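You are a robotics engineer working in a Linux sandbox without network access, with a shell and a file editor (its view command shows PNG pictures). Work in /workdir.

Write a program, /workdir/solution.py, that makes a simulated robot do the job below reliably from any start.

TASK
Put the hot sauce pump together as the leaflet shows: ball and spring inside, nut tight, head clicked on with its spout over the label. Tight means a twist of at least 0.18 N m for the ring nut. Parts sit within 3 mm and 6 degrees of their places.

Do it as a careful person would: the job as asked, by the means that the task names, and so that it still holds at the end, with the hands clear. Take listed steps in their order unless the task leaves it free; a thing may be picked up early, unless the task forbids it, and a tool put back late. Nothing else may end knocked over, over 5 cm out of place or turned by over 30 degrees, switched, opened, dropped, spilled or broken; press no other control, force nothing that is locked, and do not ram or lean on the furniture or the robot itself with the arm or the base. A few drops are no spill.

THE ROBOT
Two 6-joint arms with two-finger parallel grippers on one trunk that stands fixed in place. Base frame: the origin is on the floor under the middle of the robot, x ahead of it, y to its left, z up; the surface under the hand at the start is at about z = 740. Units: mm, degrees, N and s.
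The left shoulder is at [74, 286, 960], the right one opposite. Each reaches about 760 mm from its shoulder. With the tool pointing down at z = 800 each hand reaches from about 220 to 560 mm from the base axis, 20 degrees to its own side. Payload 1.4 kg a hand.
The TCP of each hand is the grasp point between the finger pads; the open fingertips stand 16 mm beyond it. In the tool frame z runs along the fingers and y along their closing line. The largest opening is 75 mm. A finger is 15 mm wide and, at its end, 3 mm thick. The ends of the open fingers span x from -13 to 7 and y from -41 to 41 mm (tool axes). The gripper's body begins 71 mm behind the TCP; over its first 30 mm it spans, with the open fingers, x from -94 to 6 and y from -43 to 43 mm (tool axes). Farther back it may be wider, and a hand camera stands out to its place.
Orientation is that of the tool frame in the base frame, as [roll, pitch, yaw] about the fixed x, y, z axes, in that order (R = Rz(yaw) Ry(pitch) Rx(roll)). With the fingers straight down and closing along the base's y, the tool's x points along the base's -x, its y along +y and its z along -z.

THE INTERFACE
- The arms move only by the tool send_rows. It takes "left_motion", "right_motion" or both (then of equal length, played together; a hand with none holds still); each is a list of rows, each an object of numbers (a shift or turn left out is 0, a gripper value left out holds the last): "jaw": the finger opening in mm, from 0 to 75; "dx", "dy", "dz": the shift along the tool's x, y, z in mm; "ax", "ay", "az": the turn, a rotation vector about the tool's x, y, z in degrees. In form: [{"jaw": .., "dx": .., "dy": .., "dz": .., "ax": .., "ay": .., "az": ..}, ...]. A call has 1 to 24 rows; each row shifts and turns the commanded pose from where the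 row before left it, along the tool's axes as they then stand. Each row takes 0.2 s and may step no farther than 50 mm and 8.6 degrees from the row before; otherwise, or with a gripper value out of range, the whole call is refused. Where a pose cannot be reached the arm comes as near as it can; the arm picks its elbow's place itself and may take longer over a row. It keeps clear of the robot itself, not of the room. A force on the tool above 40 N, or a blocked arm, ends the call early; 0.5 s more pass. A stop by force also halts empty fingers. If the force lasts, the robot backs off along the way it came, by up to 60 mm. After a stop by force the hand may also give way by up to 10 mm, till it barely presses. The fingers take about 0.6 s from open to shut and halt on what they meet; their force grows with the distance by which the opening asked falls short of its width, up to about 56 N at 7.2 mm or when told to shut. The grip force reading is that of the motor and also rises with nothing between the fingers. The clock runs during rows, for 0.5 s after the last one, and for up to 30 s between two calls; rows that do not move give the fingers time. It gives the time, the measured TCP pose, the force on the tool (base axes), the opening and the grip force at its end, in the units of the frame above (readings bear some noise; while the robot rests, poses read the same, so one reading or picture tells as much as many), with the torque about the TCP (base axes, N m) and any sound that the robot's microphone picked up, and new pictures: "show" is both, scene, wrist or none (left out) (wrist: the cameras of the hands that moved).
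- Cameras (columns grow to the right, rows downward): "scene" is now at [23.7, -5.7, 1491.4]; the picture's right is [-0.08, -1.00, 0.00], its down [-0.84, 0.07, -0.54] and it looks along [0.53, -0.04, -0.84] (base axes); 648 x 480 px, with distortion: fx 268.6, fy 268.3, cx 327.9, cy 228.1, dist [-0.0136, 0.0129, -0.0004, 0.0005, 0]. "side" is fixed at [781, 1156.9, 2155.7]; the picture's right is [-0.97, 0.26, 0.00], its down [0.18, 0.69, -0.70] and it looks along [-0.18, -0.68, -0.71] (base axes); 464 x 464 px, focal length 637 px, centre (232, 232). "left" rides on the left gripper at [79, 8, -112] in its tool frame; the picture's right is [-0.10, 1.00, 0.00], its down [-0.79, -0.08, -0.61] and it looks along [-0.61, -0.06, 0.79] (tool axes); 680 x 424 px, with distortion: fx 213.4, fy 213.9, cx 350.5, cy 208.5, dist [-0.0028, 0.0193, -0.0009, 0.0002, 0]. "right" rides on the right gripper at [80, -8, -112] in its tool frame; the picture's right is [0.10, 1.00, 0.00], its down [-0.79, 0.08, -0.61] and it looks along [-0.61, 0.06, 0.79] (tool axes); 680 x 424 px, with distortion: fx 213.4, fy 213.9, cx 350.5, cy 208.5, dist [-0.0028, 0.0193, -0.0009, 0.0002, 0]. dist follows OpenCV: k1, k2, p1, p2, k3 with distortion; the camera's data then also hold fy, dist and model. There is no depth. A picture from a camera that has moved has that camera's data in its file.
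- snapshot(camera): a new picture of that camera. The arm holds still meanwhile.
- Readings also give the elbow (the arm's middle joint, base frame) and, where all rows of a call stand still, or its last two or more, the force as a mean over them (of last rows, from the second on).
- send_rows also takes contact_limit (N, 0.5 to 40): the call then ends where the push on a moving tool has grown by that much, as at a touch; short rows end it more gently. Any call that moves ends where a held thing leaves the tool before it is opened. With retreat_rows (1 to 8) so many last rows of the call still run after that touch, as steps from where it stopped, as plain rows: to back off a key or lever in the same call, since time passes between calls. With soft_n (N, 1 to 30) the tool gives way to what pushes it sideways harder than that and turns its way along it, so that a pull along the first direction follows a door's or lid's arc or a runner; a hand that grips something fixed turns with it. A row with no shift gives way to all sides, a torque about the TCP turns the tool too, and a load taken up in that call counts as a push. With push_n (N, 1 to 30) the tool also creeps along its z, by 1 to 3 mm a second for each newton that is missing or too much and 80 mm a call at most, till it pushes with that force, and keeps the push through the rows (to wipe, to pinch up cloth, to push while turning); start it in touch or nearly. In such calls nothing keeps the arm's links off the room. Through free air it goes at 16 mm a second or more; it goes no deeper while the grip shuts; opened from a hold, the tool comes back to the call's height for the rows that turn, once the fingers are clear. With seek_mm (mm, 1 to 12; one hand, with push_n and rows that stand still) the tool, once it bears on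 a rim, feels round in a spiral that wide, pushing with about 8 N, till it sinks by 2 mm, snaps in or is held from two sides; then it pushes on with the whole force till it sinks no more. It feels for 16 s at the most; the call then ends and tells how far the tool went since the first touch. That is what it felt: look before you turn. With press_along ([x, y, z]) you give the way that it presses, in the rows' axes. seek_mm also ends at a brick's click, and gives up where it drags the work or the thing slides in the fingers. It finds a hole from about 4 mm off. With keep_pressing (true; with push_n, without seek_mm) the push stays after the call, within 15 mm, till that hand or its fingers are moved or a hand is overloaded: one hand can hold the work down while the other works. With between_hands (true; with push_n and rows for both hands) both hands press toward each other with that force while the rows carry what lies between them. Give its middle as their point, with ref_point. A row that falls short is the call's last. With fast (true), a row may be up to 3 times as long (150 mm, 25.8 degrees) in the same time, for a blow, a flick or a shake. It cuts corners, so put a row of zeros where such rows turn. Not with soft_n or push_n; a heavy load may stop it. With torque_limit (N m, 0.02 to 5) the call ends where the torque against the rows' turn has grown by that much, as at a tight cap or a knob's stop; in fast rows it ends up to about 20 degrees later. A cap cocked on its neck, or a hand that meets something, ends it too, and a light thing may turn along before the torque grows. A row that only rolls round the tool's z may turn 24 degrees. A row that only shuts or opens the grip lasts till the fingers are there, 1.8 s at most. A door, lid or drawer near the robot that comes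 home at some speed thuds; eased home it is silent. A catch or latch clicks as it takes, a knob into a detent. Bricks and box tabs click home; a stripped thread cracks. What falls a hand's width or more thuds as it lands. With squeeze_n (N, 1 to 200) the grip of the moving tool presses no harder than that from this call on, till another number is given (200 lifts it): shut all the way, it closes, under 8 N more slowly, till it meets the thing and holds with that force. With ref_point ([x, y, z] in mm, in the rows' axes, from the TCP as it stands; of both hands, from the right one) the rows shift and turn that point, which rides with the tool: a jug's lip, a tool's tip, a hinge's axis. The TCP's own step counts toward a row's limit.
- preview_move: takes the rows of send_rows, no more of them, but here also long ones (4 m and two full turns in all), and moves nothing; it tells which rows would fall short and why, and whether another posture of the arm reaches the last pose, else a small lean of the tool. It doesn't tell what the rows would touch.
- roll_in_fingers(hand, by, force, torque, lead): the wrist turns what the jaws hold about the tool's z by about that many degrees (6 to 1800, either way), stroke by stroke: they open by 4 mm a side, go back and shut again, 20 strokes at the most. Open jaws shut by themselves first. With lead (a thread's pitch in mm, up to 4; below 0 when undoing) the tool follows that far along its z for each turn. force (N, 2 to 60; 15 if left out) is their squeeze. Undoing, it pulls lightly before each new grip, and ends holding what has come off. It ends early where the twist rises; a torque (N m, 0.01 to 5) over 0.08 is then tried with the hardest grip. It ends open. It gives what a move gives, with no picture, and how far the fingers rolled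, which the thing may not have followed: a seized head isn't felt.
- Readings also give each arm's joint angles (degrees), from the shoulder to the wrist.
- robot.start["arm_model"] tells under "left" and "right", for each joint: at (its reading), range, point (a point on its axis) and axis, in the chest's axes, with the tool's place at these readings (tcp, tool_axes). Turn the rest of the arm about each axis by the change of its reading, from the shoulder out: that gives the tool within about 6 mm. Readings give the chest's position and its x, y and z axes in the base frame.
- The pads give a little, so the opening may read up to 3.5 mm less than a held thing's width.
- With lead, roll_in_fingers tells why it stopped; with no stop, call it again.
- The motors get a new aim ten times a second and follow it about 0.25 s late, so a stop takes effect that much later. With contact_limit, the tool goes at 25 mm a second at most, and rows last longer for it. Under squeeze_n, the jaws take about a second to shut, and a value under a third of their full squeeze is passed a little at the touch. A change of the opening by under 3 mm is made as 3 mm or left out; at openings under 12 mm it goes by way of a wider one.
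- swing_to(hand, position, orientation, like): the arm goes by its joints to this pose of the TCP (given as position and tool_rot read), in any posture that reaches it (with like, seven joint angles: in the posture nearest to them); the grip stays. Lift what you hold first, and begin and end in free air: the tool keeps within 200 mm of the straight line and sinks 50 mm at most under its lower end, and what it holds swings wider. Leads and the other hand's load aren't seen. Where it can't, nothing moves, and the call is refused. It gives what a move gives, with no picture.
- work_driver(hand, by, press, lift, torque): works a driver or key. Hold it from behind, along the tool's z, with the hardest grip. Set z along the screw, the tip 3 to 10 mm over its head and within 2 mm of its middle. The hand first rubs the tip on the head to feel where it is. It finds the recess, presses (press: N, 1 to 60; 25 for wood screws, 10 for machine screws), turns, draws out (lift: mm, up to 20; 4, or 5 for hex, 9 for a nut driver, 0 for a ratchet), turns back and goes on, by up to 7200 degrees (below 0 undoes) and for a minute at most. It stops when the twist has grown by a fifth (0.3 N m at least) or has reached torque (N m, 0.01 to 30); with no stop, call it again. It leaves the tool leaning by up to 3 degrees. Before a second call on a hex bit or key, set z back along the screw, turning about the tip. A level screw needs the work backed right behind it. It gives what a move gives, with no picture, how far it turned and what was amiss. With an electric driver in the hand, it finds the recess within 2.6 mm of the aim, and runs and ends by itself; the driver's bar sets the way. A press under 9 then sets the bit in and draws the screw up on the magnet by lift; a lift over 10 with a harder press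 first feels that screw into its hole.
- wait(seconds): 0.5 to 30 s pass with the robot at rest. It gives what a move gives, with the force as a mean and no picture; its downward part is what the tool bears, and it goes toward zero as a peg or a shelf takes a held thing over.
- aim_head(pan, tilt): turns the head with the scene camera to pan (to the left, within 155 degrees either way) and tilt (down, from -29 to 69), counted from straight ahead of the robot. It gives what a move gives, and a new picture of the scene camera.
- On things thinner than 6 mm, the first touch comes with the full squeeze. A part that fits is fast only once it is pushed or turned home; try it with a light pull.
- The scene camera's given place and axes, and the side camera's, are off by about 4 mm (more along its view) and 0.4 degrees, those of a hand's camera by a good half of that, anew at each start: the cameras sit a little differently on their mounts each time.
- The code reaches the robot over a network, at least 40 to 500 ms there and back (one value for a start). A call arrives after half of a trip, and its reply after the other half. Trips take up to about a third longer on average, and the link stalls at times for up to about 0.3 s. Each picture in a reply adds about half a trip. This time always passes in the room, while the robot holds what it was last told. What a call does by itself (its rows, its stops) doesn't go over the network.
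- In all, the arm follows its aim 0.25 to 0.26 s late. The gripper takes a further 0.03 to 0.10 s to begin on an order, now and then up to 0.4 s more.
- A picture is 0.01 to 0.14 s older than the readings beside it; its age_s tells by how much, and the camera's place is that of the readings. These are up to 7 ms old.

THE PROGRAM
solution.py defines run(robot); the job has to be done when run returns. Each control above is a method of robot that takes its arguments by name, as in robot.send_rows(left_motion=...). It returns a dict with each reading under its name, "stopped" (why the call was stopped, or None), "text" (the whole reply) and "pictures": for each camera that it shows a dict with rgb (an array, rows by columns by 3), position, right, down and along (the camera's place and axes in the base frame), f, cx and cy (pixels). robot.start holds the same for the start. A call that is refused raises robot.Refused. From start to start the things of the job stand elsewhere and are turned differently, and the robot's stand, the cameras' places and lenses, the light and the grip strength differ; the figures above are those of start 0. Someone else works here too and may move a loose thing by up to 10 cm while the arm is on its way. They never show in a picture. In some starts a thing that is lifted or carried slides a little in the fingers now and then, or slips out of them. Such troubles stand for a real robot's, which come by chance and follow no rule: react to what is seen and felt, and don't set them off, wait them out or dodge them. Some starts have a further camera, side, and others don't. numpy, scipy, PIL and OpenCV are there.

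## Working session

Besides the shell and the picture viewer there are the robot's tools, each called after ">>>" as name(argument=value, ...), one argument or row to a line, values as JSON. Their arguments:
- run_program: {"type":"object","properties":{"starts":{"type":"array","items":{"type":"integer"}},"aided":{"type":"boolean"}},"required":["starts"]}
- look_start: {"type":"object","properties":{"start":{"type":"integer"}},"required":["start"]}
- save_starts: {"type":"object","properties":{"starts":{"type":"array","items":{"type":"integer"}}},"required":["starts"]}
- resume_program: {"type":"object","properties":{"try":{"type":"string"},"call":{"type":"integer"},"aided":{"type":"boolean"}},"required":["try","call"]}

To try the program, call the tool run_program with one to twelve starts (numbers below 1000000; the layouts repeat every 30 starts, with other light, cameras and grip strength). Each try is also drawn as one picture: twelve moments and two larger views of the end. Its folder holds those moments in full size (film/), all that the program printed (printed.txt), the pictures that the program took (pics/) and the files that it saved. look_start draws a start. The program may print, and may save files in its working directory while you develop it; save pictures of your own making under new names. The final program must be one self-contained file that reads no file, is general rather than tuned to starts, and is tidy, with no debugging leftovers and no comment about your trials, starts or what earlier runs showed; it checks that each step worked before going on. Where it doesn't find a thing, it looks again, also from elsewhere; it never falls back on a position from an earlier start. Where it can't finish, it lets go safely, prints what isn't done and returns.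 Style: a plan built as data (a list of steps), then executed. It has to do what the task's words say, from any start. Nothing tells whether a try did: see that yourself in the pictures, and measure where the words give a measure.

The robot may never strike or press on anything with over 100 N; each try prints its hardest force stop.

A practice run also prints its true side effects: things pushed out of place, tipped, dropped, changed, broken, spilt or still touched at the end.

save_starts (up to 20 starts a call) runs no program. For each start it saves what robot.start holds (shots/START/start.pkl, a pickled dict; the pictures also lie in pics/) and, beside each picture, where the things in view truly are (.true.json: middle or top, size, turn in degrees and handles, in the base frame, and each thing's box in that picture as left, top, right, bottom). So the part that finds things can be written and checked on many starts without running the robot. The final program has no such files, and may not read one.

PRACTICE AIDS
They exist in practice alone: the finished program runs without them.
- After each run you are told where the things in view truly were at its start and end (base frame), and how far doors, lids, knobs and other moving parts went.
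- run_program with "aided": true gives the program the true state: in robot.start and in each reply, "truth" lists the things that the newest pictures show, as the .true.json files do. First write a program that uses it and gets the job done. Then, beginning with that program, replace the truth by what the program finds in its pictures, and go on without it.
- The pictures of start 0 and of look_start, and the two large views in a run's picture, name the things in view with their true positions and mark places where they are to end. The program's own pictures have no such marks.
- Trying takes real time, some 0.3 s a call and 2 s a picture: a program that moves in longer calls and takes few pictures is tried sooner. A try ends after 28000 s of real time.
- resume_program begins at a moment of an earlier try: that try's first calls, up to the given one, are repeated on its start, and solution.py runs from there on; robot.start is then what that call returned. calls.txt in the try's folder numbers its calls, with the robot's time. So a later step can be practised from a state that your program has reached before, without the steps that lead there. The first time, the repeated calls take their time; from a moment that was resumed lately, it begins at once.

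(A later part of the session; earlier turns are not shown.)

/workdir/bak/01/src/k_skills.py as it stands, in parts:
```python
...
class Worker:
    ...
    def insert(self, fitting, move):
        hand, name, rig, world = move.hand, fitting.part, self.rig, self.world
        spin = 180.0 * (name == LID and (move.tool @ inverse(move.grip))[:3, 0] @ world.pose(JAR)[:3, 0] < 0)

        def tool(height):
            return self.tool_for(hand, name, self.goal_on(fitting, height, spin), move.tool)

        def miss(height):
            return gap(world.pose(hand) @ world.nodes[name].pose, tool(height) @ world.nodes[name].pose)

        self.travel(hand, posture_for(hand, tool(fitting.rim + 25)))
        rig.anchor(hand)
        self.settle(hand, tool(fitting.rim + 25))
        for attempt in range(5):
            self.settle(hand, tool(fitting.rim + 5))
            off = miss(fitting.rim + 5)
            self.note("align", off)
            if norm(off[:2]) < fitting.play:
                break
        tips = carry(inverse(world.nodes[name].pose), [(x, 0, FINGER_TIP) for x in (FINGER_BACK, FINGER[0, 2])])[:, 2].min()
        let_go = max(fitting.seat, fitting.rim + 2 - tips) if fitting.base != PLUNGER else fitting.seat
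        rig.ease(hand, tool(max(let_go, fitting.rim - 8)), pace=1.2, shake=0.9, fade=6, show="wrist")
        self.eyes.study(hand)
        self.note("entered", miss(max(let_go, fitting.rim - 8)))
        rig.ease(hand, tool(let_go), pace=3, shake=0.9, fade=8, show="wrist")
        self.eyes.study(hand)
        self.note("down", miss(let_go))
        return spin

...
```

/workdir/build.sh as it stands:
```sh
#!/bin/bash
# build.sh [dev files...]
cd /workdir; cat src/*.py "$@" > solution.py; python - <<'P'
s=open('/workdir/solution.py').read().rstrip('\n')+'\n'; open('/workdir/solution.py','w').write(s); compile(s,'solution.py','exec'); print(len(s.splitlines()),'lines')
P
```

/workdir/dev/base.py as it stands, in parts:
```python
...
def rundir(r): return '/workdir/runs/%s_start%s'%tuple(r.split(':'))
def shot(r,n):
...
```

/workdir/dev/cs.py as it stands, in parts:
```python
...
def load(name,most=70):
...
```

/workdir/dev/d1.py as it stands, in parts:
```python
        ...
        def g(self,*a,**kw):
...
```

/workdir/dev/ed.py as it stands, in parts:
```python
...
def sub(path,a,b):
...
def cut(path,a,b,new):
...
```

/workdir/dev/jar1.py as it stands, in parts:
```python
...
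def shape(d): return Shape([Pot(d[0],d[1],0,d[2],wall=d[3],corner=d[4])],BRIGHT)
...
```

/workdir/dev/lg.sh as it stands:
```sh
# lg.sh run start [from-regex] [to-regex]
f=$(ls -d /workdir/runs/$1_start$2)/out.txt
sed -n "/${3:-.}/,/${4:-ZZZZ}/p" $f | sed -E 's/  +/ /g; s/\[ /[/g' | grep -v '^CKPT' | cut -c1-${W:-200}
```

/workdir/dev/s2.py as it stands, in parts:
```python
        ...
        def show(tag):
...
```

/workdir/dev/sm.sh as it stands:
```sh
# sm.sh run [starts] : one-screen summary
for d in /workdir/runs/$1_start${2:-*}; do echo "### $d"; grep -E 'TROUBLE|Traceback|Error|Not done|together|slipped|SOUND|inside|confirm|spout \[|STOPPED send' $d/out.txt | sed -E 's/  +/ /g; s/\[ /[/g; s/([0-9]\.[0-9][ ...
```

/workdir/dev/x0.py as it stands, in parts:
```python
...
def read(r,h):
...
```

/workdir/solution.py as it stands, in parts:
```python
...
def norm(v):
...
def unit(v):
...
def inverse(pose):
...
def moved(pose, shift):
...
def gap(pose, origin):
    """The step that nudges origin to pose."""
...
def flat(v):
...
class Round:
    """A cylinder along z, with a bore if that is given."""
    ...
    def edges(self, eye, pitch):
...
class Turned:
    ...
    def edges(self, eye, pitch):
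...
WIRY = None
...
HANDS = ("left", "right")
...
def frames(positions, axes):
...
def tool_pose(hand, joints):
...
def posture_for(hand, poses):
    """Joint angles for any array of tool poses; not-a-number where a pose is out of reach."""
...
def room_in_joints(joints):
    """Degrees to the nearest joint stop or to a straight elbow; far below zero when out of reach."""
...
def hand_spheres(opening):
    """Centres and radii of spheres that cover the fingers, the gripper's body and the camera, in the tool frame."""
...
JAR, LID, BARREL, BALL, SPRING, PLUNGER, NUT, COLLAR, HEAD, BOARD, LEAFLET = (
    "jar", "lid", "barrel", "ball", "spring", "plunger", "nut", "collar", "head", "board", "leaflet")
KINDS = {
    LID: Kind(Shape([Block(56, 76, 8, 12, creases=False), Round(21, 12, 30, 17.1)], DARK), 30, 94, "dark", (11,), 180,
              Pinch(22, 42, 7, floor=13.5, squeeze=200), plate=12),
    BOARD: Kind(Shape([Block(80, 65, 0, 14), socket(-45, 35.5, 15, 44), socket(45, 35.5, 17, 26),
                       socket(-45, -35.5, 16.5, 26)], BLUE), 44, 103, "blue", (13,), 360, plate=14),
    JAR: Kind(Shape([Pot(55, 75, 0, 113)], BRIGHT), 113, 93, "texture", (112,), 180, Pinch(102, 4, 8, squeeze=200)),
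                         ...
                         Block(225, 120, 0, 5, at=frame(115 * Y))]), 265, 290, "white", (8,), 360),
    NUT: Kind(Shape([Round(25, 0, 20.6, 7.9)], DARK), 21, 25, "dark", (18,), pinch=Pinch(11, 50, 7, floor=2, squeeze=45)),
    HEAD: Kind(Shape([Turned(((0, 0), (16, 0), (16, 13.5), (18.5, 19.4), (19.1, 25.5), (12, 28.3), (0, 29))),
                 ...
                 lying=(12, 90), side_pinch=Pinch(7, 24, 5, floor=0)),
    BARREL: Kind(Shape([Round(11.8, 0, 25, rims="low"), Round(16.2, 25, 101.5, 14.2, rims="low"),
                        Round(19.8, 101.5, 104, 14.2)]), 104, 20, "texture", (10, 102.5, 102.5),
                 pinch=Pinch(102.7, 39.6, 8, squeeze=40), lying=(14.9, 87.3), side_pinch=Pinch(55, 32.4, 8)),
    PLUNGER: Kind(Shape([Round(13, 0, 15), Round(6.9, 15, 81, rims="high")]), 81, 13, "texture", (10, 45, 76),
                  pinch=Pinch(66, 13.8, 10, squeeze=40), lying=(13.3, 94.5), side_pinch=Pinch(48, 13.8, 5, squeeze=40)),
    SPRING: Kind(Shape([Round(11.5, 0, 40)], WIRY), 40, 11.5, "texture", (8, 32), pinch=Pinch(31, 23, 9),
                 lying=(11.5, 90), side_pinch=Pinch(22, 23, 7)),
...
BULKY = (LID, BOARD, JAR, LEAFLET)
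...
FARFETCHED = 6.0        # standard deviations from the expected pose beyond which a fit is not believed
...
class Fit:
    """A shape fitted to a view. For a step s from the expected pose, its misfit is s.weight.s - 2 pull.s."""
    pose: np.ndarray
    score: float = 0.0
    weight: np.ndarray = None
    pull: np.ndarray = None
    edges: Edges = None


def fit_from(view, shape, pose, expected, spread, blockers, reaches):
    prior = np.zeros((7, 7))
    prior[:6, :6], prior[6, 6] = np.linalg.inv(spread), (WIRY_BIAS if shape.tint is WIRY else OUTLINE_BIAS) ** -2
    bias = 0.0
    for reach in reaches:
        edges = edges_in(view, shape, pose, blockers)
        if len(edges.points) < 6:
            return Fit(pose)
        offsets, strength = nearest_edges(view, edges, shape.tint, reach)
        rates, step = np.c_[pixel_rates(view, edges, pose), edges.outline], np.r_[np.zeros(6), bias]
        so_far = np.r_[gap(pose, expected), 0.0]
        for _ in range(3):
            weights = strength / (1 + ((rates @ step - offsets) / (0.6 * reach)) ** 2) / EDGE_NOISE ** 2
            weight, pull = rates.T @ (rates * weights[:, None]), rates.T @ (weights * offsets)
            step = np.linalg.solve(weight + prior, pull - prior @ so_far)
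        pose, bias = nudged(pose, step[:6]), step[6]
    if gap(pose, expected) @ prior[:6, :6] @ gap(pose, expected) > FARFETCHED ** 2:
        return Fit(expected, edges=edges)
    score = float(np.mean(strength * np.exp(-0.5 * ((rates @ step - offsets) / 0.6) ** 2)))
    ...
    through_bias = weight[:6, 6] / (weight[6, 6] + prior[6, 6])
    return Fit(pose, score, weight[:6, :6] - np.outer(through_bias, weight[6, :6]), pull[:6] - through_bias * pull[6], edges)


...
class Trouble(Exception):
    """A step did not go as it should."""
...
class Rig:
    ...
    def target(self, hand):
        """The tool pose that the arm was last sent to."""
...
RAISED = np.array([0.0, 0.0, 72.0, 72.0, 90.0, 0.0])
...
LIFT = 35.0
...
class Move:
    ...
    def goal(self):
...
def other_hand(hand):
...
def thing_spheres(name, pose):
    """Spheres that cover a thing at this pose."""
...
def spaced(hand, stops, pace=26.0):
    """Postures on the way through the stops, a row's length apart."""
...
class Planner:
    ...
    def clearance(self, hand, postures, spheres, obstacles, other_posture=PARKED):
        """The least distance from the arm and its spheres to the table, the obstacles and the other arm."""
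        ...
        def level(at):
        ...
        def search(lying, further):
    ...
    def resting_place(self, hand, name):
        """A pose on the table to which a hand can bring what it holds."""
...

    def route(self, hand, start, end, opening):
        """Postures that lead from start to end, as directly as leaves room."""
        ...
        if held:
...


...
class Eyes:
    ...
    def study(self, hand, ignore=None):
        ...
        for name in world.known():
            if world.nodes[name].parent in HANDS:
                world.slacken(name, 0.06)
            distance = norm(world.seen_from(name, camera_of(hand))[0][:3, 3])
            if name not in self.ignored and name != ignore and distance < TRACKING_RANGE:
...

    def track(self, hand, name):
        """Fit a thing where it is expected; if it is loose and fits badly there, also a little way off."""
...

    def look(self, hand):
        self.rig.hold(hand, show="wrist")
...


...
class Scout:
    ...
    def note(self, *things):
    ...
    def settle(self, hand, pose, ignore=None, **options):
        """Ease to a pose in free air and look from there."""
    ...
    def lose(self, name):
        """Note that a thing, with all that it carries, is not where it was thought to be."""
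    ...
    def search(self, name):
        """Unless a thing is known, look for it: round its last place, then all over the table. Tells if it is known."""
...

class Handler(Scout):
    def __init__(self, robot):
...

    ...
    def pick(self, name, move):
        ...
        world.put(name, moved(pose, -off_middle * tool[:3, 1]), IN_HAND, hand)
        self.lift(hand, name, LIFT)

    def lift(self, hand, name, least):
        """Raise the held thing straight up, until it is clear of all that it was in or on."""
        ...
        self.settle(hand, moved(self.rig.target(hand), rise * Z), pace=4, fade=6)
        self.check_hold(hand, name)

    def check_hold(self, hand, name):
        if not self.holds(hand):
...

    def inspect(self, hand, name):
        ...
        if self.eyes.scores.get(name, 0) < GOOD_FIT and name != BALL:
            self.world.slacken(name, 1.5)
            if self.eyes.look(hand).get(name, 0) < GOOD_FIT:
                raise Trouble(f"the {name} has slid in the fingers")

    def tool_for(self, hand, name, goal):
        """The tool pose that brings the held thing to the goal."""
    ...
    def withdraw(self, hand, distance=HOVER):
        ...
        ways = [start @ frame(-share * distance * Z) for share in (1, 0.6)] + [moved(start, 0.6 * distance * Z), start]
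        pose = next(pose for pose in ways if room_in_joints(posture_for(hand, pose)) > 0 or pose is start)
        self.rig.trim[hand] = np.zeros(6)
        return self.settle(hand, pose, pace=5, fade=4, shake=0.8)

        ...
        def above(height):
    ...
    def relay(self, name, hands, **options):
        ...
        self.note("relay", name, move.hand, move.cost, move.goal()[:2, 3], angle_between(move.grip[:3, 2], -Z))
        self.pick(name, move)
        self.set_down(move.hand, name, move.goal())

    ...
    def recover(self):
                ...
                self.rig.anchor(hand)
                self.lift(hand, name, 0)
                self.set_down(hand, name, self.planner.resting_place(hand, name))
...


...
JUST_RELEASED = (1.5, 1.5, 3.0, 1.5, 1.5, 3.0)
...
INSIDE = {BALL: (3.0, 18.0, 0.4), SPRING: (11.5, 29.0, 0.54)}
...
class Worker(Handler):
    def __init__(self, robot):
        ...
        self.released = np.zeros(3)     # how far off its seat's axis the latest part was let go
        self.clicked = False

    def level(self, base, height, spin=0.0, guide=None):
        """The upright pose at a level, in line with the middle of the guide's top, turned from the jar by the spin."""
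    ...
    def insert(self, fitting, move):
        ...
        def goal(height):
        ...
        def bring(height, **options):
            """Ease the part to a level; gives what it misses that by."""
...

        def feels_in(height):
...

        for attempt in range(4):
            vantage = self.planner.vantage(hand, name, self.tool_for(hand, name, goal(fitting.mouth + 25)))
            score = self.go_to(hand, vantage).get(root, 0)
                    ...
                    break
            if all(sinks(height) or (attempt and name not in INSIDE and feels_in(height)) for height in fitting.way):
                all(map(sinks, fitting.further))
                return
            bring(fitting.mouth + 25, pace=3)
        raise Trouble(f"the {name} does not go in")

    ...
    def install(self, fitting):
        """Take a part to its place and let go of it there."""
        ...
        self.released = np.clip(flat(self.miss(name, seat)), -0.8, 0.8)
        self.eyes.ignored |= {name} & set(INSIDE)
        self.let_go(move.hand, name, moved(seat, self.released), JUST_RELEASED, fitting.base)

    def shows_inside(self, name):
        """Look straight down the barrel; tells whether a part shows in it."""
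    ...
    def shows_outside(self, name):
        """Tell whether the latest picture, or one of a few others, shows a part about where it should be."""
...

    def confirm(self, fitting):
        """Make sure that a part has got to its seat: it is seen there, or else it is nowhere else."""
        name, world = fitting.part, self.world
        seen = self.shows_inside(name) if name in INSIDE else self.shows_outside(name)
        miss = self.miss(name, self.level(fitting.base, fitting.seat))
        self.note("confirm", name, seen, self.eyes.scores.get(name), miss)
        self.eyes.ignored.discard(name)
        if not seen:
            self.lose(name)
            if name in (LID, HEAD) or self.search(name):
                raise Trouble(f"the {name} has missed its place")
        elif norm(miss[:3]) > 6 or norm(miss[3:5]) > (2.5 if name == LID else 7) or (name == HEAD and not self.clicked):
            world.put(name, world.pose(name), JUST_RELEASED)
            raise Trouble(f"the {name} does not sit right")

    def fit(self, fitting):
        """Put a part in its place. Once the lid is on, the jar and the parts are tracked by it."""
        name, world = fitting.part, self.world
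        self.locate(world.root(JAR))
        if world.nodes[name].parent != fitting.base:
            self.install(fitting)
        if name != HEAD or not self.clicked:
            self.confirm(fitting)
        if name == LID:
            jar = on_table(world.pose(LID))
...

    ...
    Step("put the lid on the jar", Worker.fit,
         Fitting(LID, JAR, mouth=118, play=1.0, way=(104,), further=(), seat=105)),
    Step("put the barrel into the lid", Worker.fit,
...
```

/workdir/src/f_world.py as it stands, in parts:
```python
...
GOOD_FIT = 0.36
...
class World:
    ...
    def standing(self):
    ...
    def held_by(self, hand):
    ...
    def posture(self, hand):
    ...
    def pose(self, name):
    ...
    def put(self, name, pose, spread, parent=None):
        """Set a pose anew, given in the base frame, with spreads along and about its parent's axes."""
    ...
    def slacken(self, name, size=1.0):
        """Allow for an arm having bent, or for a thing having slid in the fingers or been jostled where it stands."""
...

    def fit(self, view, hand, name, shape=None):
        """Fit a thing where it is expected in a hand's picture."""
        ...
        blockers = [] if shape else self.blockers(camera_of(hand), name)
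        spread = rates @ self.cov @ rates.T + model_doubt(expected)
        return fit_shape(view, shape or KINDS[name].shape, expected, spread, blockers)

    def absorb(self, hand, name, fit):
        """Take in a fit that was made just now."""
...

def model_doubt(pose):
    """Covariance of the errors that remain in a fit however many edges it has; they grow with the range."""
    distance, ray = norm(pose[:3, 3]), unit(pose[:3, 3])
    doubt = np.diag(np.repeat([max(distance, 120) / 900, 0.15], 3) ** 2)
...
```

```bash
cd /workdir && W=330 bash dev/lg.sh 025 0 'click the head' | grep -v '^ pic' | head -14;  W=330 bash dev/lg.sh 025 0 'put the lid' | grep -v '^ pic' | head -14; cat > /tmp/r3.py <<'E'
exec(open('/workdir/dev/base.py').read())
for n in (179,180,181,182):
    h,rep,w=pickle.load(open('%s/w%03d.pkl'%(rundir('025:0'),n),'rb')); print(n,h,rep['clock'],w.pose(h)[:3,3],rep[h+'_width'],[ (t['centre'],t['foot_top_z'],t['tilt'],t['yaw']) for t in rep['truth'] if 'head' in t['name']])
E
python /tmp/r3.py; grep -n -i -E 'left the tool|slip' -r runs/*/out.txt runs/*/printed.txt | cut -c1-220 | head -20
```

```text
===== click the head on
 [334 1390s] fit head left 15.369220984198503 20.0
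 [343 1418s] pick miss [-2.9 -0.56 -1.01]
 [344 1423s] pick miss [-2.78 -0.57 -1.15]
 [345 1427s] pick miss [-1.91 -0.06 -0.15]
 [347 1431s] grip 36.8 56.2
 after pick head [432, 227] z[773, 803] yaw-85.0 tilt0
 STOPPED send_rows stopped in row 7 (left hand): the held thing left the tool; the commanded pose is now the measured one
 !! TROUBLE the left arm stopped: stopped in row 7 (left hand): the held thing left the tool; the commanded pose is now the measured one @ play < travel < go_to < insert < install < fit
click the head on: the left arm stopped: stopped in row 7 (left hand): the held thing left the tool; the commanded pose is now the measured one
 recover; truth: lid [324, -49] z[845, 875] yaw-114.0 tilt0 | jar [324, -49] z[740, 853] yaw-113.0 tilt0 | nut [324, -49] z[861, 882] yaw-150.0 tilt0 | head [595, 377] z[735, 771] yaw-97.0 tilt177 | collar [324, -48] z[882, 896] yaw19.0 tilt0 | barrel [324, -49] z[774, 878] yaw23.0 tilt0 | plunger [324, -49] z[845, 926] yaw-71.0
 [364 1475s] found head [(562 369 739 m0.52 s0.41), (550 366 740 m0.39 s0.26), (553 372 740 m0.39 s0.20), (547 369 740 m0.35 s0.21)]
 [371 1503s] found head [(554 367 739 m0.58 s0.49), (553 369 740 m0.40 s0.20), (550 369 740 m0.39 s0.18), (547 366 740 m0.39 s0.17)]
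 [371 1503s] fit head left 30.96782365020364 20.0
===== put the lid on the jar
 [61 190s] fit lid left 16.918239199715863 20.0
 [69 217s] pick miss [-0.63 -0.48 -0.04]
 [71 220s] grip 40.9 56.2
 after pick lid [539, 110] z[767, 800] yaw-94.0 tilt1
 shifted lid 0.00->0.51 [-0.34 -2.79 -0.03 -0.9 3.85 -2.6 ]
 [76 238s] brought 138 [-1.62 1.37 -1.64 0.5 0.09 -0.33]
 [77 243s] brought 118 [-0.96 0.44 -2.42 0.51 0.28 0.17]
 shifted lid 0.00->0.59 [-0.28 -1.63 -2.16 1.16 3.66 -2.22]
 [78 247s] brought 118 [-3.03 2.65 -2.59 1.01 0.59 4.33]
 [79 252s] brought 118 [-0.63 0.05 0.15 0.31 0.03 -0.16]
 [80 257s] brought 104 [-0.41 -4.13 12.18 -1.27 -0.09 0.74]
 shifted lid 0.00->0.52 [-0.02 -2.44 1.07 -1.09 3.35 -1.49]
 [82 265s] brought 143 [-0.43 0.34 -5. -0.72 -0.78 3.55]
179 left 1427.3 [464.33 219.42 766.06] 64.0 [([432.0, 227.0, 754.0], [740.0, 769.0], 0, -85.0)]
180 left 1434.8 [464.9  219.51 800.08] 36.8 [([432.0, 227.0, 788.0], [773.0, 803.0], 0, -85.0)]
181 left 1444.2 [456.41 226.75 996.86] 63.3 [([595.0, 377.0, 753.0], [735.0, 771.0], 177, -97.0)]
182 left 1450.9 [442.31 296.59 912.89] 74.9 [([595.0, 377.0, 753.0], [735.0, 771.0], 177, -97.0)]
runs/019_start0/out.txt:131:   STOPPED send_rows stopped in row 15 (right hand): the held thing left the tool; the commanded pose is now the measured one
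runs/019_start0/out.txt:132:drop the ball into the barrel: the right arm stopped: stopped in row 15 (right hand): the held thing left the tool; the commanded pose is now the measured one
runs/025_start0/out.txt:51:   STOPPED send_rows stopped in row 14 (left hand): the held thing left the tool; the commanded pose is now the measured one
runs/025_start0/out.txt:52:  !! TROUBLE the left arm stopped: stopped in row 14 (left hand): the held thing left the tool; the commanded pose is now the measured one @ play < ease < settle < lift < pick
runs/025_start0/out.txt:54:bring the jar within reach: the left arm stopped: stopped in row 14 (left hand): the held thing left the tool; the commanded pose is now the measured one
runs/025_start0/out.txt:389:   STOPPED send_rows stopped in row 7 (left hand): the held thing left the tool; the commanded pose is now the measured one
runs/025_start0/out.txt:390:  !! TROUBLE the left arm stopped: stopped in row 7 (left hand): the held thing left the tool; the commanded pose is now the measured one @ play < travel < go_to < insert < install < fit
runs/025_start0/out.txt:391:click the head on: the left arm stopped: stopped in row 7 (left hand): the held thing left the tool; the commanded pose is now the measured one
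```

```bash
cd /workdir && for s in 0 1 2 4; do echo "# $s"; bash dev/lg.sh 025 $s 'put the lid' 'put the barrel' | grep -E 'shifted lid|brought|TROUB' | cut -c1-90 | paste -sd'|' | cut -c1-1500; done; grep -h 'shifted' runs/025_start0/out.txt | awk '{print $2}' | sort | uniq -c
```

```text
# 0
 shifted lid 0.00->0.51 [-0.34 -2.79 -0.03 -0.9 3.85 -2.6 ]| [76 238s] brought 138 [-1.62 1.37 -1.64 0.5 0.09 -0.33]| [77 243s] brought 118 [-0.96 0.44 -2.42 0.51 0.28 0.17]| shifted lid 0.00->0.59 [-0.28 -1.63 -2.16 1.16 3.66 -2.22]| [78 247s] brought 118 [-3.03 2.65 -2.59 1.01 0.59 4.33]| [79 252s] brought 118 [-0.63 0.05 0.15 0.31 0.03 -0.16]| [80 257s] brought 104 [-0.41 -4.13 12.18 -1.27 -0.09 0.74]| shifted lid 0.00->0.52 [-0.02 -2.44 1.07 -1.09 3.35 -1.49]| [82 265s] brought 143 [-0.43 0.34 -5. -0.72 -0.78 3.55]| [86 276s] brought 138 [1.33 1.09 2.03 0.31 -0.23 0.04]| [87 281s] brought 118 [-1.26 2.15 -1.69 0.3 0.24 0.18]| [88 285s] brought 118 [-1.08 1.32 -2.13 0.38 0.12 0.14]| [89 290s] brought 118 [-0.86 0.74 -1.55 0.27 0.04 -0.07]| [90 294s] brought 104 [0.29 0.46 3.3 0.17 0.19 0.15]
# 1
 [106 291s] brought 138 [-0.32 0.39 -1.74 0.31 -0.06 -0.07]| [107 296s] brought 118 [-1.16 0.53 -2.35 0.57 0.14 -0.14]| [108 300s] brought 118 [-0.36 0.04 -0.66 0.1 -0.01 0.04]| [109 304s] brought 104 [-0.31 -0.05 2.96 0.12 0.12 0.06]
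# 2
 [100 310s] brought 138 [-2.91 -2.45 -2.04 0.02 0.2 -0.89]| [101 315s] brought 118 [-2.34 -0.76 -0.65 0.11 0.14 -0.39]| [102 319s] brought 118 [-0.71 -2.34 0.95 -0.1 -0.17 -0.41]| [103 323s] brought 118 [-0.96 -1.08 -0.87 0.08 0.1 -0.11]| [104 328s] brought 118 [-0.03 -0.59 -0.37 -0.01 -0.16 -0.24]| [105 332s] brought 104 [-0.68 0.71 5.5 -0.3 0.19 -0.34]| [107 340s] brought 143 [0.32 -0.08 -1.15 0.01 0.16 0.16]| [111 353s] brought 138 [0.78 -0.63 -0.73 0.04 0.08 -0.14]| [112 358s] brought 118 [-0.33 1.31 -0.4 0.16 0.01 0.23]| [113 362s] brought 118 [0.34 0.12 -0.34 0.1 0.02 0.12]| [114 366s] brought 104 [0.12 1.75 4.57 -0.17 -0.01 -0.11]
# 4
 [39 124s] brought 138 [-1.88 -2.24 -1.64 -0.65 0.41 0.13]| [40 129s] brought 118 [-0.88 -1.58 -0.78 -0.28 0.18 -0.25]| [41 134s] brought 118 [-0. -0.89 -0.24 -0.26 0.15 -0.18]| [42 138s] brought 104 [-1.06 0.34 4.2 0.32 -0.13 -0.36]
      1 ball
      1 jar
      4 lid
      2 spring
```

```bash
cd /workdir && mkdir -p bak/04 && cp src/* bak/04/ && cat dev/ed.py && cat > /tmp/e1.py <<'E'
exec(open('/workdir/dev/ed.py').read())
sub('d','Round(25, 0, 20.6, 7.9)','Round(25.2, 0, 20.5, 8.05)')
sub('d','Round(11.8, 0, 25, rims="low"), Round(16.2, 25, 101.5, 14.2, rims="low")','Round(11.8, 0, 26, rims="low"), Round(16.4, 26, 101.5, 14.3, rims="low")')
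sub('d','Round(19.8, 101.5, 104, 14.2)','Round(19.8, 101.5, 104, 14.3)')
sub('d','Round(13, 0, 15), Round(6.9, 15, 81, rims="high")','Round(13.2, 0, 15.4), Round(6.85, 15.4, 81, rims="high")')
sub('d','Round(11.5, 0, 40)','Round(11.7, 1.2, 38.9)')
# fits
sub('e','''    edges: Edges = None


def fit_from''','''    edges: Edges = None
    surprise: float = 0.0       # standard deviations from the expected pose


def fit_from''')
sub('e','''    if gap(pose, expected) @ prior[:6, :6] @ gap(pose, expected) > FARFETCHED ** 2:
''','''    surprise = math.sqrt(gap(pose, expected) @ prior[:6, :6] @ gap(pose, expected))
    if surprise > FARFETCHED:
''')
sub('e','''    return Fit(pose, score, weight[:6, :6] - np.outer(through_bias, weight[6, :6]), pull[:6] - through_bias * pull[6], edges)''',
'''    weight, pull = weight[:6, :6] - np.outer(through_bias, weight[6, :6]), pull[:6] - through_bias * pull[6]
    return Fit(pose, score, weight, pull, edges, surprise)''')
sub('f','''        spread = rates @ self.cov @ rates.T + model_doubt(expected)
        return''','''        spread = rates @ self.cov @ rates.T + self.doubt(name, expected)
        return''')
sub('f','rates @ self.cov @ rates.T + model_doubt(expected)','rates @ self.cov @ rates.T + self.doubt(name, expected)')
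s=open('/workdir/src/f_world.py').read(); i=s.index('\n\ndef model_doubt'); s=s[:i]+'''
    def doubt(self, name, pose):
        """Covariance of the errors that remain in a fit however many edges it has. They grow with the range,
        and are greater for a small thing half hidden by the fingers."""
        distance, ray = norm(pose[:3, 3]), unit(pose[:3, 3])
        across, along, turned = max(distance, 120) / 900, distance / 350, 0.15
        if self.nodes[name].parent in HANDS and name not in BULKY:
            across, along, turned = (0.8, 7.0, 3.0) if KINDS[name].shape.tint is WIRY else (0.3, 3.0, 1.5)
        doubt = np.diag(np.repeat([across, turned], 3) ** 2)
        doubt[:3, :3] += np.outer(ray, ray) * along ** 2
        return doubt


'''; open('/workdir/src/f_world.py','w').write(s)
sub('i','''            if world.nodes[name].parent in HANDS:
                world.slacken(name, 0.06)
''','')
cut('i','    def track(self','    def look(self','''    def track(self, hand, name, closely=False):
        """Fit a thing where it is expected; if it is loose and fits badly there, also a little way off.
        A held thing looks the same in every picture, so its fit counts only when asked for or when it has slid."""
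        world, parent = self.world, self.world.nodes[name].parent
        fit, news = world.fit(self.view, hand, name), closely or parent != hand
        if fit.edges is None or fit.edges.share < 0.2:
            return
        if (fit.score < 0.68 or fit.surprise > 3.5) and parent not in KINDS:
            strict = world.cov.copy()
            world.slacken(name)
            if parent != hand and max(self.scores.values(), default=0) < 0.68:
                world.slacken(hand)
            shifted = world.fit(self.view, hand, name)
            if shifted.score > max(fit.score + (0.08 if fit.surprise < 3.5 else -0.02), 0.48):
                fit, news = shifted, True
            else:
                world.cov = strict
        self.scores[name] = fit.score
        if news and fit.score > GOOD_FIT:
            world.absorb(hand, name, fit)

''')
# routes
cut('h','    def route(self',None,'''    def exits(self, hand, posture):
        """Ways out of a posture, as lists of stops: straight up for a stretch, then some way toward the raised posture."""
        pose = tool_pose(hand, posture)
        rises = posture_for(hand, frames(pose[:3, 3] + np.arange(30, 181, 30)[:, None] * Z, pose[:3, :3]))
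        stops = [posture, *itertools.takewhile(lambda rise: room_in_joints(rise) > 0, rises)]
        return [stops[:count] + [stops[count - 1] + share * (RAISED - stops[count - 1]) * (0, 1, 1, 1, 0.5, 0)]
                for count in range(1, len(stops) + 1) for share in (0, 0.15, 0.3, 0.55, 1)]

    def route(self, hand, start, end, opening):
        """Postures that lead from start to end, as directly as leaves room."""
        held, spheres, obstacles = self.world.held_by(hand), hand_spheres(opening), self.obstacles()
        if held:
            spheres = np.r_[spheres, thing_spheres(held, self.world.nodes[held].pose)]
        ends, other = np.array([start, end]), self.world.posture(other_hand(hand))
        at_ends = np.minimum(self.clearance(hand, ends, spheres, obstacles, other), 28) - 3

        def spare(stops):
            path = spaced(hand, stops)
            away = np.linalg.norm(tool_pose(hand, path)[:, None, :3, 3] - tool_pose(hand, ends)[:, :3, 3], axis=-1)
            needed = np.minimum((at_ends + 0.2 * away).min(1), 28)
            return min((self.clearance(hand, path, spheres, obstacles, other) - needed).min(), 0)

        def length(stops):
            return np.linalg.norm(np.diff(tool_pose(hand, spaced(hand, stops))[:, :3, 3], axis=0), axis=1).sum()

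        best, most = [start, end], spare([start, end])
        if most < 0:
            leaving, arriving = ([(length(way), spare(way), way) for way in self.exits(hand, posture)] for posture in ends)
            pairs = sorted(itertools.product(leaving, arriving), key=lambda pair: pair[0][0] + pair[1][0])
            for (_, out_spare, out), (_, in_spare, into) in pairs:
                if min(out_spare, in_spare) > most:
                    room = min(out_spare, in_spare, spare([out[-1], into[-1]]))
                    if room > most:
                        best, most = out + into[::-1], room
        if most < -12:
            raise Trouble(f"there is no free way for the {hand} arm")
        return spaced(hand, best)[1:]


''')
# handling
cut('l','    def lift(self','    def check_hold','''    def lift(self, hand, name):
        """Raise the held thing straight up, until it is clear of all that it was in or on."""
        world, foot = self.world, self.world.pose(name)[:3, 3]
        tops = [world.pose(other)[2, 3] + KINDS[other].height for other in world.standing()
                if norm(flat(world.pose(other)[:3, 3] - foot)) < 20]
        rise = max([LIFT] + [top + 15 - foot[2] for top in tops])
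        poses = [moved(self.rig.target(hand), share * rise * Z) for share in np.linspace(1, 0, 11)]
        self.settle(hand, first_in_reach(hand, poses), pace=4, fade=6)
        self.check_hold(hand, name)

''')
sub('l','self.lift(hand, name, LIFT)','self.lift(hand, name)')
sub('l','self.lift(hand, name, 0)','self.lift(hand, name)')
sub('l','''        pose = next(pose for pose in ways if room_in_joints(posture_for(hand, pose)) > 0 or pose is start)
        self.rig.trim[hand] = np.zeros(6)
        return self.settle(hand, pose, pace=5''','''        self.rig.trim[hand] = np.zeros(6)
        return self.settle(hand, first_in_reach(hand, ways), pace=5''')
sub('l','''class Handler(Scout):''','''def first_in_reach(hand, poses):
    return next((pose for pose in poses if room_in_joints(posture_for(hand, pose)) > 0), poses[-1])


class Handler(Scout):''')
sub('l','''        self.check_hold(hand, name)
        if self.eyes.scores.get(name, 0) < GOOD_FIT and name != BALL:''','''        self.check_hold(hand, name)
        self.eyes.track(hand, name, closely=True)
        if self.eyes.scores.get(name, 0) < GOOD_FIT and name != BALL:''')
sub('l','''            self.world.slacken(name, 1.5)
            if self.eyes.look(hand).get(name, 0) < GOOD_FIT:''','''            self.world.slacken(name, 1.5)
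            self.eyes.track(hand, name, closely=True)
            if self.eyes.scores.get(name, 0) < GOOD_FIT:''')
sub('l','''        self.check_hold(hand, name)
        self.settle(hand, self.tool_for(hand, name, above(7))''','''        self.check_hold(hand, name)
        self.eyes.track(hand, name, closely=True)
        self.settle(hand, self.tool_for(hand, name, above(7))''')
# assembly
sub('m','goal(fitting.mouth + 25)))','goal(fitting.mouth + 20)))')
sub('m','bring(fitting.mouth + 25, pace=3)','bring(fitting.mouth + 20, pace=3)')
sub('m','(attempt and name not in INSIDE and feels_in(height))','(attempt and feels_in(height))')
sub('m','for attempt in range(4):\n            vantage','for attempt in range(5):\n            vantage')
sub('m','''        self.clicked = False
''','''        self.entered = set()            # the parts that were last let go at their places
        self.clicked = False
''')
sub('m','''        self.pick(name, move)
        try:''','''        self.entered.discard(name)
        self.pick(name, move)
        try:''')
sub('m','''        self.eyes.ignored |= {name} & set(INSIDE)
''','''        self.entered.add(name)
        self.eyes.ignored |= {name} & set(INSIDE)
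''')
cut('m','    def confirm(self','    def fit(self','''    def confirm(self, fitting):
        """Make sure that a part is seen on its seat."""
        name, world = fitting.part, self.world
        seen = self.shows_inside(name) if name in INSIDE else self.shows_outside(name)
        miss = self.miss(name, self.level(fitting.base, fitting.seat))
        amiss = norm(miss[:3]) > 6 or norm(miss[3:5]) > (2.5 if name == LID else 7)
        self.note("confirm", name, seen, self.eyes.scores.get(name), miss)
        self.eyes.ignored.discard(name)
        if not seen:
            self.lose(name)
            raise Trouble(f"the {name} does not show at its place")
        if (amiss and self.eyes.scores.get(name, 0) > 0.48) or (name == HEAD and not self.clicked):
            world.put(name, world.pose(name), JUST_RELEASED)
            raise Trouble(f"the {name} does not sit right")

''')
sub('m','''        if world.nodes[name].parent != fitting.base:
            self.install(fitting)
        if name != HEAD or not self.clicked:
            self.confirm(fitting)
''','''        if name not in self.entered or name in (LID, HEAD) or self.search(name):
            if world.nodes[name].parent != fitting.base:
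                self.install(fitting)
            if name != HEAD or not self.clicked:
                self.confirm(fitting)
''')
sub('m','''"""Put a part in its place. Once the lid is on, the jar and the parts are tracked by it."""''','''"""Put a part in its place; one that was let go there and is nowhere else is in, even if it does not show.
        Once the lid is on, the jar and the parts are tracked by it."""''')
sub('n','way=(104,)','way=(106,)')
E
python /tmp/e1.py && ./build.sh dev/hook.py dev/d1.py && python -m pyflakes solution.py 2>/dev/null | head; cat > /tmp/r1.py <<'E'
exec(open('/workdir/dev/base.py').read())
h,rep,w,v=shot('025:2',92)
p=Planner(w); g=p.resting_place(h,SPRING); print(g[:3,3])
tool=moved(g,30*Z)@inverse(w.nodes[SPRING].pose); q=posture_for(h,tool); t=time.time()
path=p.route(h,w.posture(h),q,23); print(time.time()-t)
sp=np.r_[hand_spheres(23),thing_spheres(SPRING,w.nodes[SPRING].pose)]
print(np.c_[tool_pose(h,path)[:,:3,3],p.clearance(h,path,sp,p.obstacles())].round().astype(int).tolist())
E
python /tmp/r1.py
```

```text
import os; os.chdir('/workdir')
def sub(path,a,b):
    import glob
    path=glob.glob('src/%s*'%path)[0] if len(path)==1 else path
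    s=open(path).read(); assert s.count(a)==1,(path,s.count(a),a); open(path,'w').write(s.replace(a,b))
def cut(path,a,b,new):
    import glob
    path=glob.glob('src/%s*'%path)[0] if len(path)==1 else path
    s=open(path).read(); i=s.index(a); j=s.index(b,i) if b else len(s); open(path,'w').write(s[:i]+new+s[j:])
2496 lines
[250. -90. 740.]
0.19893670082092285
[[308, 38, 930, 14], [306, 32, 931, 16], [303, 26, 933, 17], [299, 20, 933, 19], [296, 13, 934, 22], [293, 7, 934, 26], [290, 0, 934, 31], [286, -6, 933, 36], [283, -13, 931, 37], [279, -20, 929, 35], [276, -28, 927, 34], [272, -35, 924, 34], [269, -43, 921, 35], [265, -52, 917, 38], [261, -60, 913, 41], [257, -69, 908, 46], [253, -78, 903, 52], [249, -88, 897, 60], [249, -88, 882, 54], [249, -88, 867, 50], [249, -88, 852, 43], [249, -88, 837, 33], [249, -88, 822, 28], [249, -88, 807, 23], [249, -88, 807, 23]]
```

>>> run_program(
  starts=[31,32,40,42,37,33],
  aided=true,
)

```text
start 31: the program ran to its end; ended at 1565 s after 427 calls; force stops 0; side effects: none; picture: runs/026_start31/film.png
truly, at the start (base frame, mm): steel sauce jar middle [563.0, 145.0, 796.0], turned 80.0 degrees; pump lid middle [330.0, 175.0, 755.0], turned 68.0 degrees; pump barrel middle [550.0, -292.0, 792.0], turned -46.0 degrees; valve ball middle [554.0, 13.0, 747.0], turned 7.0 degrees; pump spring middle [341.0, -180.0, 760.0], turned 57.0 degrees; pump plunger middle [435.0, -34.0, 780.0], turned -130.0 degrees; portion collar middle [446.0, 368.0, 747.0], turned 43.0 degrees; ring nut middle [336.0, 7.0, 750.0], turned 133.0 degrees; spout head middle [575.0, 380.0, 754.0], turned -68.0 degrees; drying board middle [470.0, -180.0, 762.0], turned -90.0 degrees
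truly, at the end (base frame, mm): steel sauce jar middle [310.0, 49.0, 796.0], turned 78.0 degrees; pump lid middle [310.0, 48.0, 860.0], turned 78.0 degrees; portion collar middle [310.0, 49.0, 889.0], turned -16.0 degrees; ring nut middle [310.0, 48.0, 871.0], turned -139.0 degrees; spout head middle [352.0, 40.0, 928.0], turned 79.0 degrees

start 32: the program ran to its end; ended at 862 s after 278 calls; force stops 0; side effects: none; picture: runs/026_start32/film.png
truly, at the start (base frame, mm): steel sauce jar middle [568.0, 6.0, 796.0], turned 32.0 degrees; pump lid middle [374.0, -48.0, 755.0], turned -86.0 degrees; pump barrel middle [259.0, -193.0, 792.0], turned 95.0 degrees; valve ball middle [349.0, -268.0, 761.0], turned -26.0 degrees; pump spring middle [416.0, -194.0, 774.0], turned -132.0 degrees; pump plunger middle [353.0, -395.0, 780.0], turned 76.0 degrees; portion collar middle [386.0, 54.0, 747.0], turned -96.0 degrees; ring nut middle [533.0, -423.0, 750.0], turned -32.0 degrees; spout head middle [556.0, 259.0, 754.0], turned -15.0 degrees; drying board middle [345.0, -229.0, 762.0], turned -100.0 degrees
truly, at the end (base frame, mm): steel sauce jar middle [465.0, 174.0, 796.0], turned 34.0 degrees; pump lid middle [464.0, 174.0, 860.0], turned -146.0 degrees; pump barrel middle [464.0, 174.0, 826.0], turned 148.0 degrees; valve ball middle [343.0, -261.0, 761.0], turned -26.0 degrees; pump spring middle [410.0, -186.0, 774.0], turned -132.0 degrees; pump plunger middle [353.0, -395.0, 780.0], turned 76.0 degrees; portion collar middle [386.0, 54.0, 747.0], turned -96.0 degrees; ring nut middle [533.0, -423.0, 750.0], turned -32.0 degrees; spout head middle [556.0, 259.0, 754.0], turned -15.0 degrees; drying board middle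 [339.0, -220.0, 762.0], turned -100.0 degrees

start 40: the program ran to its end; ended at 1372 s after 413 calls; force stops 0; side effects: none; picture: runs/026_start40/film.png
truly, at the start (base frame, mm): steel sauce jar middle [554.0, -85.0, 796.0], turned -168.0 degrees; pump lid middle [431.0, 203.0, 755.0], turned -14.0 degrees; pump barrel middle [406.0, -483.0, 792.0], turned -72.0 degrees; valve ball middle [568.0, -345.0, 747.0], turned 65.0 degrees; pump spring middle [339.0, -31.0, 760.0], turned -33.0 degrees; pump plunger middle [399.0, -147.0, 751.0], turned 130.0 degrees; portion collar middle [416.0, -28.0, 747.0], turned 170.0 degrees; ring nut middle [246.0, -229.0, 750.0], turned -72.0 degrees; spout head middle [604.0, 109.0, 754.0], turned 70.0 degrees; drying board middle [467.0, -291.0, 762.0], turned -87.0 degrees
truly, at the end (base frame, mm): steel sauce jar middle [315.0, -63.0, 796.0], turned -168.0 degrees; pump lid middle [315.0, -62.0, 860.0], turned -169.0 degrees; pump barrel middle [315.0, -63.0, 826.0], turned -4.0 degrees; pump spring middle [316.0, -64.0, 825.0], turned -129.0 degrees; pump plunger middle [315.0, -62.0, 886.0], turned 29.0 degrees; portion collar middle [315.0, -62.0, 889.0], turned 150.0 degrees; ring nut middle [315.0, -62.0, 871.0], turned -85.0 degrees; spout head middle [305.0, -18.0, 926.0], turned -168.0 degrees; drying board middle [467.0, -291.0, 762.0], turned -87.0 degrees

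start 42: the program ran to its end; ended at 1382 s after 402 calls; force stops 0; side effects: none; picture: runs/026_start42/film.png
truly, at the start (base frame, mm): steel sauce jar middle [470.0, -50.0, 796.0], turned -98.0 degrees; pump lid middle [448.0, 127.0, 755.0], turned 85.0 degrees; pump barrel middle [409.0, -346.0, 792.0], turned 102.0 degrees; valve ball middle [545.0, -386.0, 747.0], turned -42.0 degrees; pump spring middle [292.0, -155.0, 751.0], turned 73.0 degrees; pump plunger middle [598.0, -43.0, 780.0], turned 107.0 degrees; portion collar middle [566.0, 185.0, 747.0], turned 133.0 degrees; ring nut middle [632.0, -127.0, 750.0], turned 30.0 degrees; spout head middle [518.0, 294.0, 754.0], turned -167.0 degrees; drying board middle [378.0, -246.0, 762.0], turned -95.0 degrees
truly, at the end (base frame, mm): steel sauce jar middle [313.0, -60.0, 796.0], turned -99.0 degrees; pump lid middle [312.0, -60.0, 860.0], turned 81.0 degrees; pump plunger middle [312.0, -60.0, 885.0], turned 98.0 degrees; portion collar middle [311.0, -60.0, 889.0], turned 94.0 degrees; ring nut middle [312.0, -60.0, 871.0], turned 45.0 degrees; spout head middle [270.0, -52.0, 927.0], turned -101.0 degrees; drying board middle [378.0, -246.0, 762.0], turned -95.0 degrees

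start 37: the program ran to its end; ended at 2469 s after 578 calls; force stops 0; side effects: sp plunger is still touched; picture: runs/026_start37/film.png
truly, at the start (base frame, mm): steel sauce jar middle [633.0, -53.0, 796.0], turned -175.0 degrees; pump lid middle [704.0, 198.0, 755.0], turned 98.0 degrees; pump barrel middle [406.0, -117.0, 792.0], turned -60.0 degrees; valve ball middle [433.0, -51.0, 747.0], turned -170.0 degrees; pump spring middle [520.0, -505.0, 760.0], turned -70.0 degrees; pump plunger middle [448.0, -349.0, 780.0], turned -141.0 degrees; portion collar middle [453.0, 198.0, 747.0], turned -36.0 degrees; ring nut middle [652.0, -505.0, 750.0], turned 9.0 degrees; spout head middle [544.0, 154.0, 754.0], turned 17.0 degrees; drying board middle [488.0, -212.0, 762.0], turned -92.0 degrees
truly, at the end (base frame, mm): steel sauce jar middle [316.0, 24.0, 796.0], turned -177.0 degrees; pump lid middle [353.0, 0.0, 863.0], turned 166.0 degrees; pump spring middle [354.0, 2.0, 829.0], turned -137.0 degrees; pump plunger middle [354.0, -2.0, 889.0], turned 51.0 degrees; portion collar middle [453.0, 198.0, 747.0], turned -36.0 degrees; ring nut middle [353.0, -1.0, 875.0], turned -122.0 degrees; spout head middle [544.0, 154.0, 754.0], turned 17.0 degrees; drying board middle [488.0, -212.0, 762.0], turned -92.0 degrees

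start 33: the program ran to its end; ended at 1237 s after 367 calls; force stops 0; side effects: none; picture: runs/026_start33/film.png
truly, at the start (base frame, mm): steel sauce jar middle [403.0, -108.0, 796.0], turned -74.0 degrees; pump lid middle [500.0, 93.0, 755.0], turned 85.0 degrees; pump barrel middle [578.0, -446.0, 792.0], turned -28.0 degrees; valve ball middle [405.0, -226.0, 747.0], turned -93.0 degrees; pump spring middle [657.0, -277.0, 760.0], turned -88.0 degrees; pump plunger middle [574.0, -293.0, 794.0], turned -142.0 degrees; portion collar middle [396.0, 183.0, 747.0], turned -89.0 degrees; ring nut middle [366.0, -368.0, 750.0], turned 41.0 degrees; spout head middle [542.0, 258.0, 754.0], turned -180.0 degrees; drying board middle [535.0, -305.0, 762.0], turned -94.0 degrees
truly, at the end (base frame, mm): steel sauce jar middle [314.0, -59.0, 796.0], turned -74.0 degrees; pump lid middle [313.0, -59.0, 860.0], turned 106.0 degrees; pump plunger middle [314.0, -59.0, 885.0], turned -96.0 degrees; portion collar middle [313.0, -59.0, 889.0], turned -125.0 degrees; ring nut middle [313.0, -59.0, 871.0], turned 88.0 degrees; spout head middle [273.0, -69.0, 927.0], turned -75.0 degrees; drying board middle [535.0, -305.0, 762.0], turned -94.0 degrees
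```

```bash
cd /workdir; for s in 31 32 40 42 37 33; do echo "### $s"; grep -E 'TROUBLE|Traceback|Error|Not done|together|slipped|SOUND|spout \[|STOPPED send' runs/026_start$s/out.txt | sed -E 's/  +/ /g; s/\[ /[/g; s/([0-9]\.[0-9][0-9])[0-9]+/\1/g' | cut -c1-190 | uniq -c | head -24; done
```

```text
### 31
      1  SOUND ['heard: thud']
      1  !! TROUBLE the nut does not show at its place @ confirm < fit < carry_out < carry_out < run < run
      1  SOUND ['heard: snap']
      1  [425 1560s] spout [-0.03 0.03 0. 0.05 0.06 0.89] [-0.33 -0.52 66.31]
      1 The pump is together.
### 32
      1  !! TROUBLE the jar is not where it was @ insert < install < fit < carry_out < carry_out < run
      2  !! TROUBLE the ball is not where it was @ give_lost < close_on < pick < install < fit
      1  !! TROUBLE the fingers did not close on the ball @ close_on < pick < install < fit < carry_out
      2  !! TROUBLE the ball is not where it was @ give_lost < expect < close_on < pick < install
      1  STOPPED send_rows stopped in row 1 (left hand): the held thing left the tool; the commanded pose is now the measured one
      1  !! TROUBLE the fingers did not close on the ball @ close_on < pick < install < fit < carry_out
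      1 Not done: drop the ball into the barrel; put the spring into the barrel; put the plunger into the barrel; set the ring nut on the neck; tighten the ring nut; put the portion collar over the 
### 40
      1  !! TROUBLE the lid has slid in the fingers @ inspect < insert < install < fit < carry_out < carry_out
      1  SOUND ['heard: snap']
      1  [411 1366s] spout [0.08 -0.07 0. -0.15 -0.15 2.29] [-0.51 -2.09 66.5 ]
      1 The pump is together.
### 42
      1  SOUND ['heard: thud']
      1  !! TROUBLE the spring is not where it was @ give_lost < expect < close_on < pick < relay
      1  SOUND ['heard: snap']
      1  [400 1376s] spout [0.01 -0.01 0. -0.02 -0.01 -1.28] [-0.61 0.43 66.16]
      1 The pump is together.
### 37
      1  SOUND ['heard: thud']
      5  !! TROUBLE the lid is not where it was @ give_lost < expect < tighten < carry_out < carry_out < run
      1  !! TROUBLE the right arm cannot reach that far @ line_to < ease < settle < centre < tighten < carry_out
      1 Not done: tighten the ring nut; put the portion collar over the rod; click the head on; turn the spout over the label; take the hands away.
      6  !! TROUBLE the right arm cannot reach that far @ line_to < ease < settle < withdraw < recover < _r2
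### 33
      1  SOUND ['heard: snap']
      6  !! TROUBLE the head is not where it was @ give_lost < expect < aim_spout < carry_out < carry_out < run
      1 Not done: turn the spout over the label; take the hands away.
```

```bash
cd /workdir && W=200 bash dev/lg.sh 026 37 'set the ring nut' | grep -v '^ shifted' | head -64 | cut -c1-230
```

```text
===== set the ring nut on the neck
 [254 858s] relay nut right 36.78849134515676 [370. -420.] 38.0
 pic 121 r nut 0.82
 pic 122 r nut 0.83
 pic 123 r nut 0.80
 [261 883s] pick miss [-0.29 0.13 -1.34]
 [263 887s] grip 49.2 42.1
 pic 124 r nut 0.88
 after pick nut [650, -505] z[770, 792] yaw9.0 tilt1
 pic 125 r board 0.56 nut 0.93
 pic 126 r board 0.56 nut 0.83
 pic 127 r board 0.57 nut 0.89
 [269 907s] set down [2.9 0.36 1.9 -0.1 -0.61 0.23]
 pic 128 r board 0.54 nut 0.88
 [270 910s] set down [4.53 -0.67 2.09 -0.3 -0.97 0.22]
 pic 129 r board 0.53 nut 0.89
 [271 913s] set down [6.48 -1.26 1.77 -0.45 -1.38 0.18]
 pic 130 r board 0.55 nut 0.87
 [272 916s] set down [10.17 -2.85 1.49 -0.82 -2.19 0.14]
 pic 131 r board 0.53 nut 0.84
 after set_down nut [400, -417] z[740, 761] yaw11.0 tilt0
 [275 924s] fit nut right 14.894806529442453 10.0
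 pic 132 r board 0.58 nut 0.71
 pic 133 r board 0.60 nut 0.73
 pic 134 r board 0.63 nut 0.73
 [281 943s] pick miss [-1.97 -0.28 -1.61]
 pic 135 r board 0.64 nut 0.74
 [282 947s] pick miss [-1.53 -0.06 -0.73]
 [284 951s] grip 49.0 41.8
 pic 136 r board 0.59 nut 0.80
 after pick nut [400, -417] z[775, 796] yaw11.0 tilt0
 pic 137 r lid 0.60 nut 0.77 barrel 0.79
 pic 138 r lid 0.75 board 0.63 nut 0.70 barrel 0.86
 [290 975s] brought 106 [0.84 -2.43 -0.13 -0.63 -0.39 -0.13]
 pic 139 r lid 0.79 board 0.63 nut 0.72 barrel 0.80
 [291 980s] brought 86 [0.5 -2.03 -2.5 -0.55 0.07 -0.24]
 pic 140 r lid 0.70 board 0.64 nut 0.71 barrel 0.81
 [292 985s] brought 86 [0.21 -1.36 -1.81 -0.4 0.05 -0.26]
 pic 141 r lid 0.70 board 0.66 nut 0.70 barrel 0.81
 [293 989s] brought 86 [-0.41 -1.16 -2.01 -0.29 0.17 -0. ]
 pic 142 r lid 0.67 board 0.65 nut 0.71 barrel 0.82
 [294 994s] brought 86 [0.08 -0.79 -0.43 -0.16 0.09 0.08]
 pic 143 r lid 0.71 board 0.66 nut 0.70 barrel 0.79
 [295 999s] brought 70 [0.49 -1.22 -1.7 -0.23 -0.02 -0.03]
 pic 144 r lid 0.77 board 0.74 nut 0.63 barrel 0.64
 [296 1004s] brought 55 [0.12 -0.82 -0.38 0.01 -0.08 0.08]
 pic 145 r lid 0.88 board 0.75 nut 0.47 collar 0.44
 [297 1009s] brought 38 [-0.72 -1.51 -2.35 -0.25 -0. 0.09]
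 pic 146 r lid 0.88 nut 0.46 collar 0.54
 [298 1014s] brought 23 [0.03 0.92 2.02 0.43 -0.07 -0.12]
 pic 147 r lid 0.79 board 0.62 nut 0.30
 [301 1021s] confirm nut True 0.2981401794342906 [-0.02 0.36 0. 0.01 -0.03 -0. ]
 TRUTH nut [316, 23] z[870, 891] yaw82.0 tilt0 | jar [316, 23] z[740, 853] yaw-177.0 tilt0 | plunger [316, 22] z[845, 926] yaw-82.0 tilt0 cpu 6
===== tighten the ring nut
 pic 148 l lid 0.91 head 0.64 collar 0.91
 pic 149 l lid 0.94 head 0.70 collar 0.91
 pic 150 l lid 0.95 head 0.77 collar 0.92
 pic 151 l lid 0.95 head 0.66 collar 0.93
 [312 1136s] rolled 300.0 22.50394120690214 thud
 pic 152 l lid 0.67 board 0.63
 pic 153 l lid 0.93 head 0.75 collar 0.92
 [318 1214s] rolled 300.0 20.00394120690214 thud
 pic 154 l lid 0.63 head 0.81 collar 0.80
 pic 155 l lid 0.97 head 0.75 collar 0.93
```

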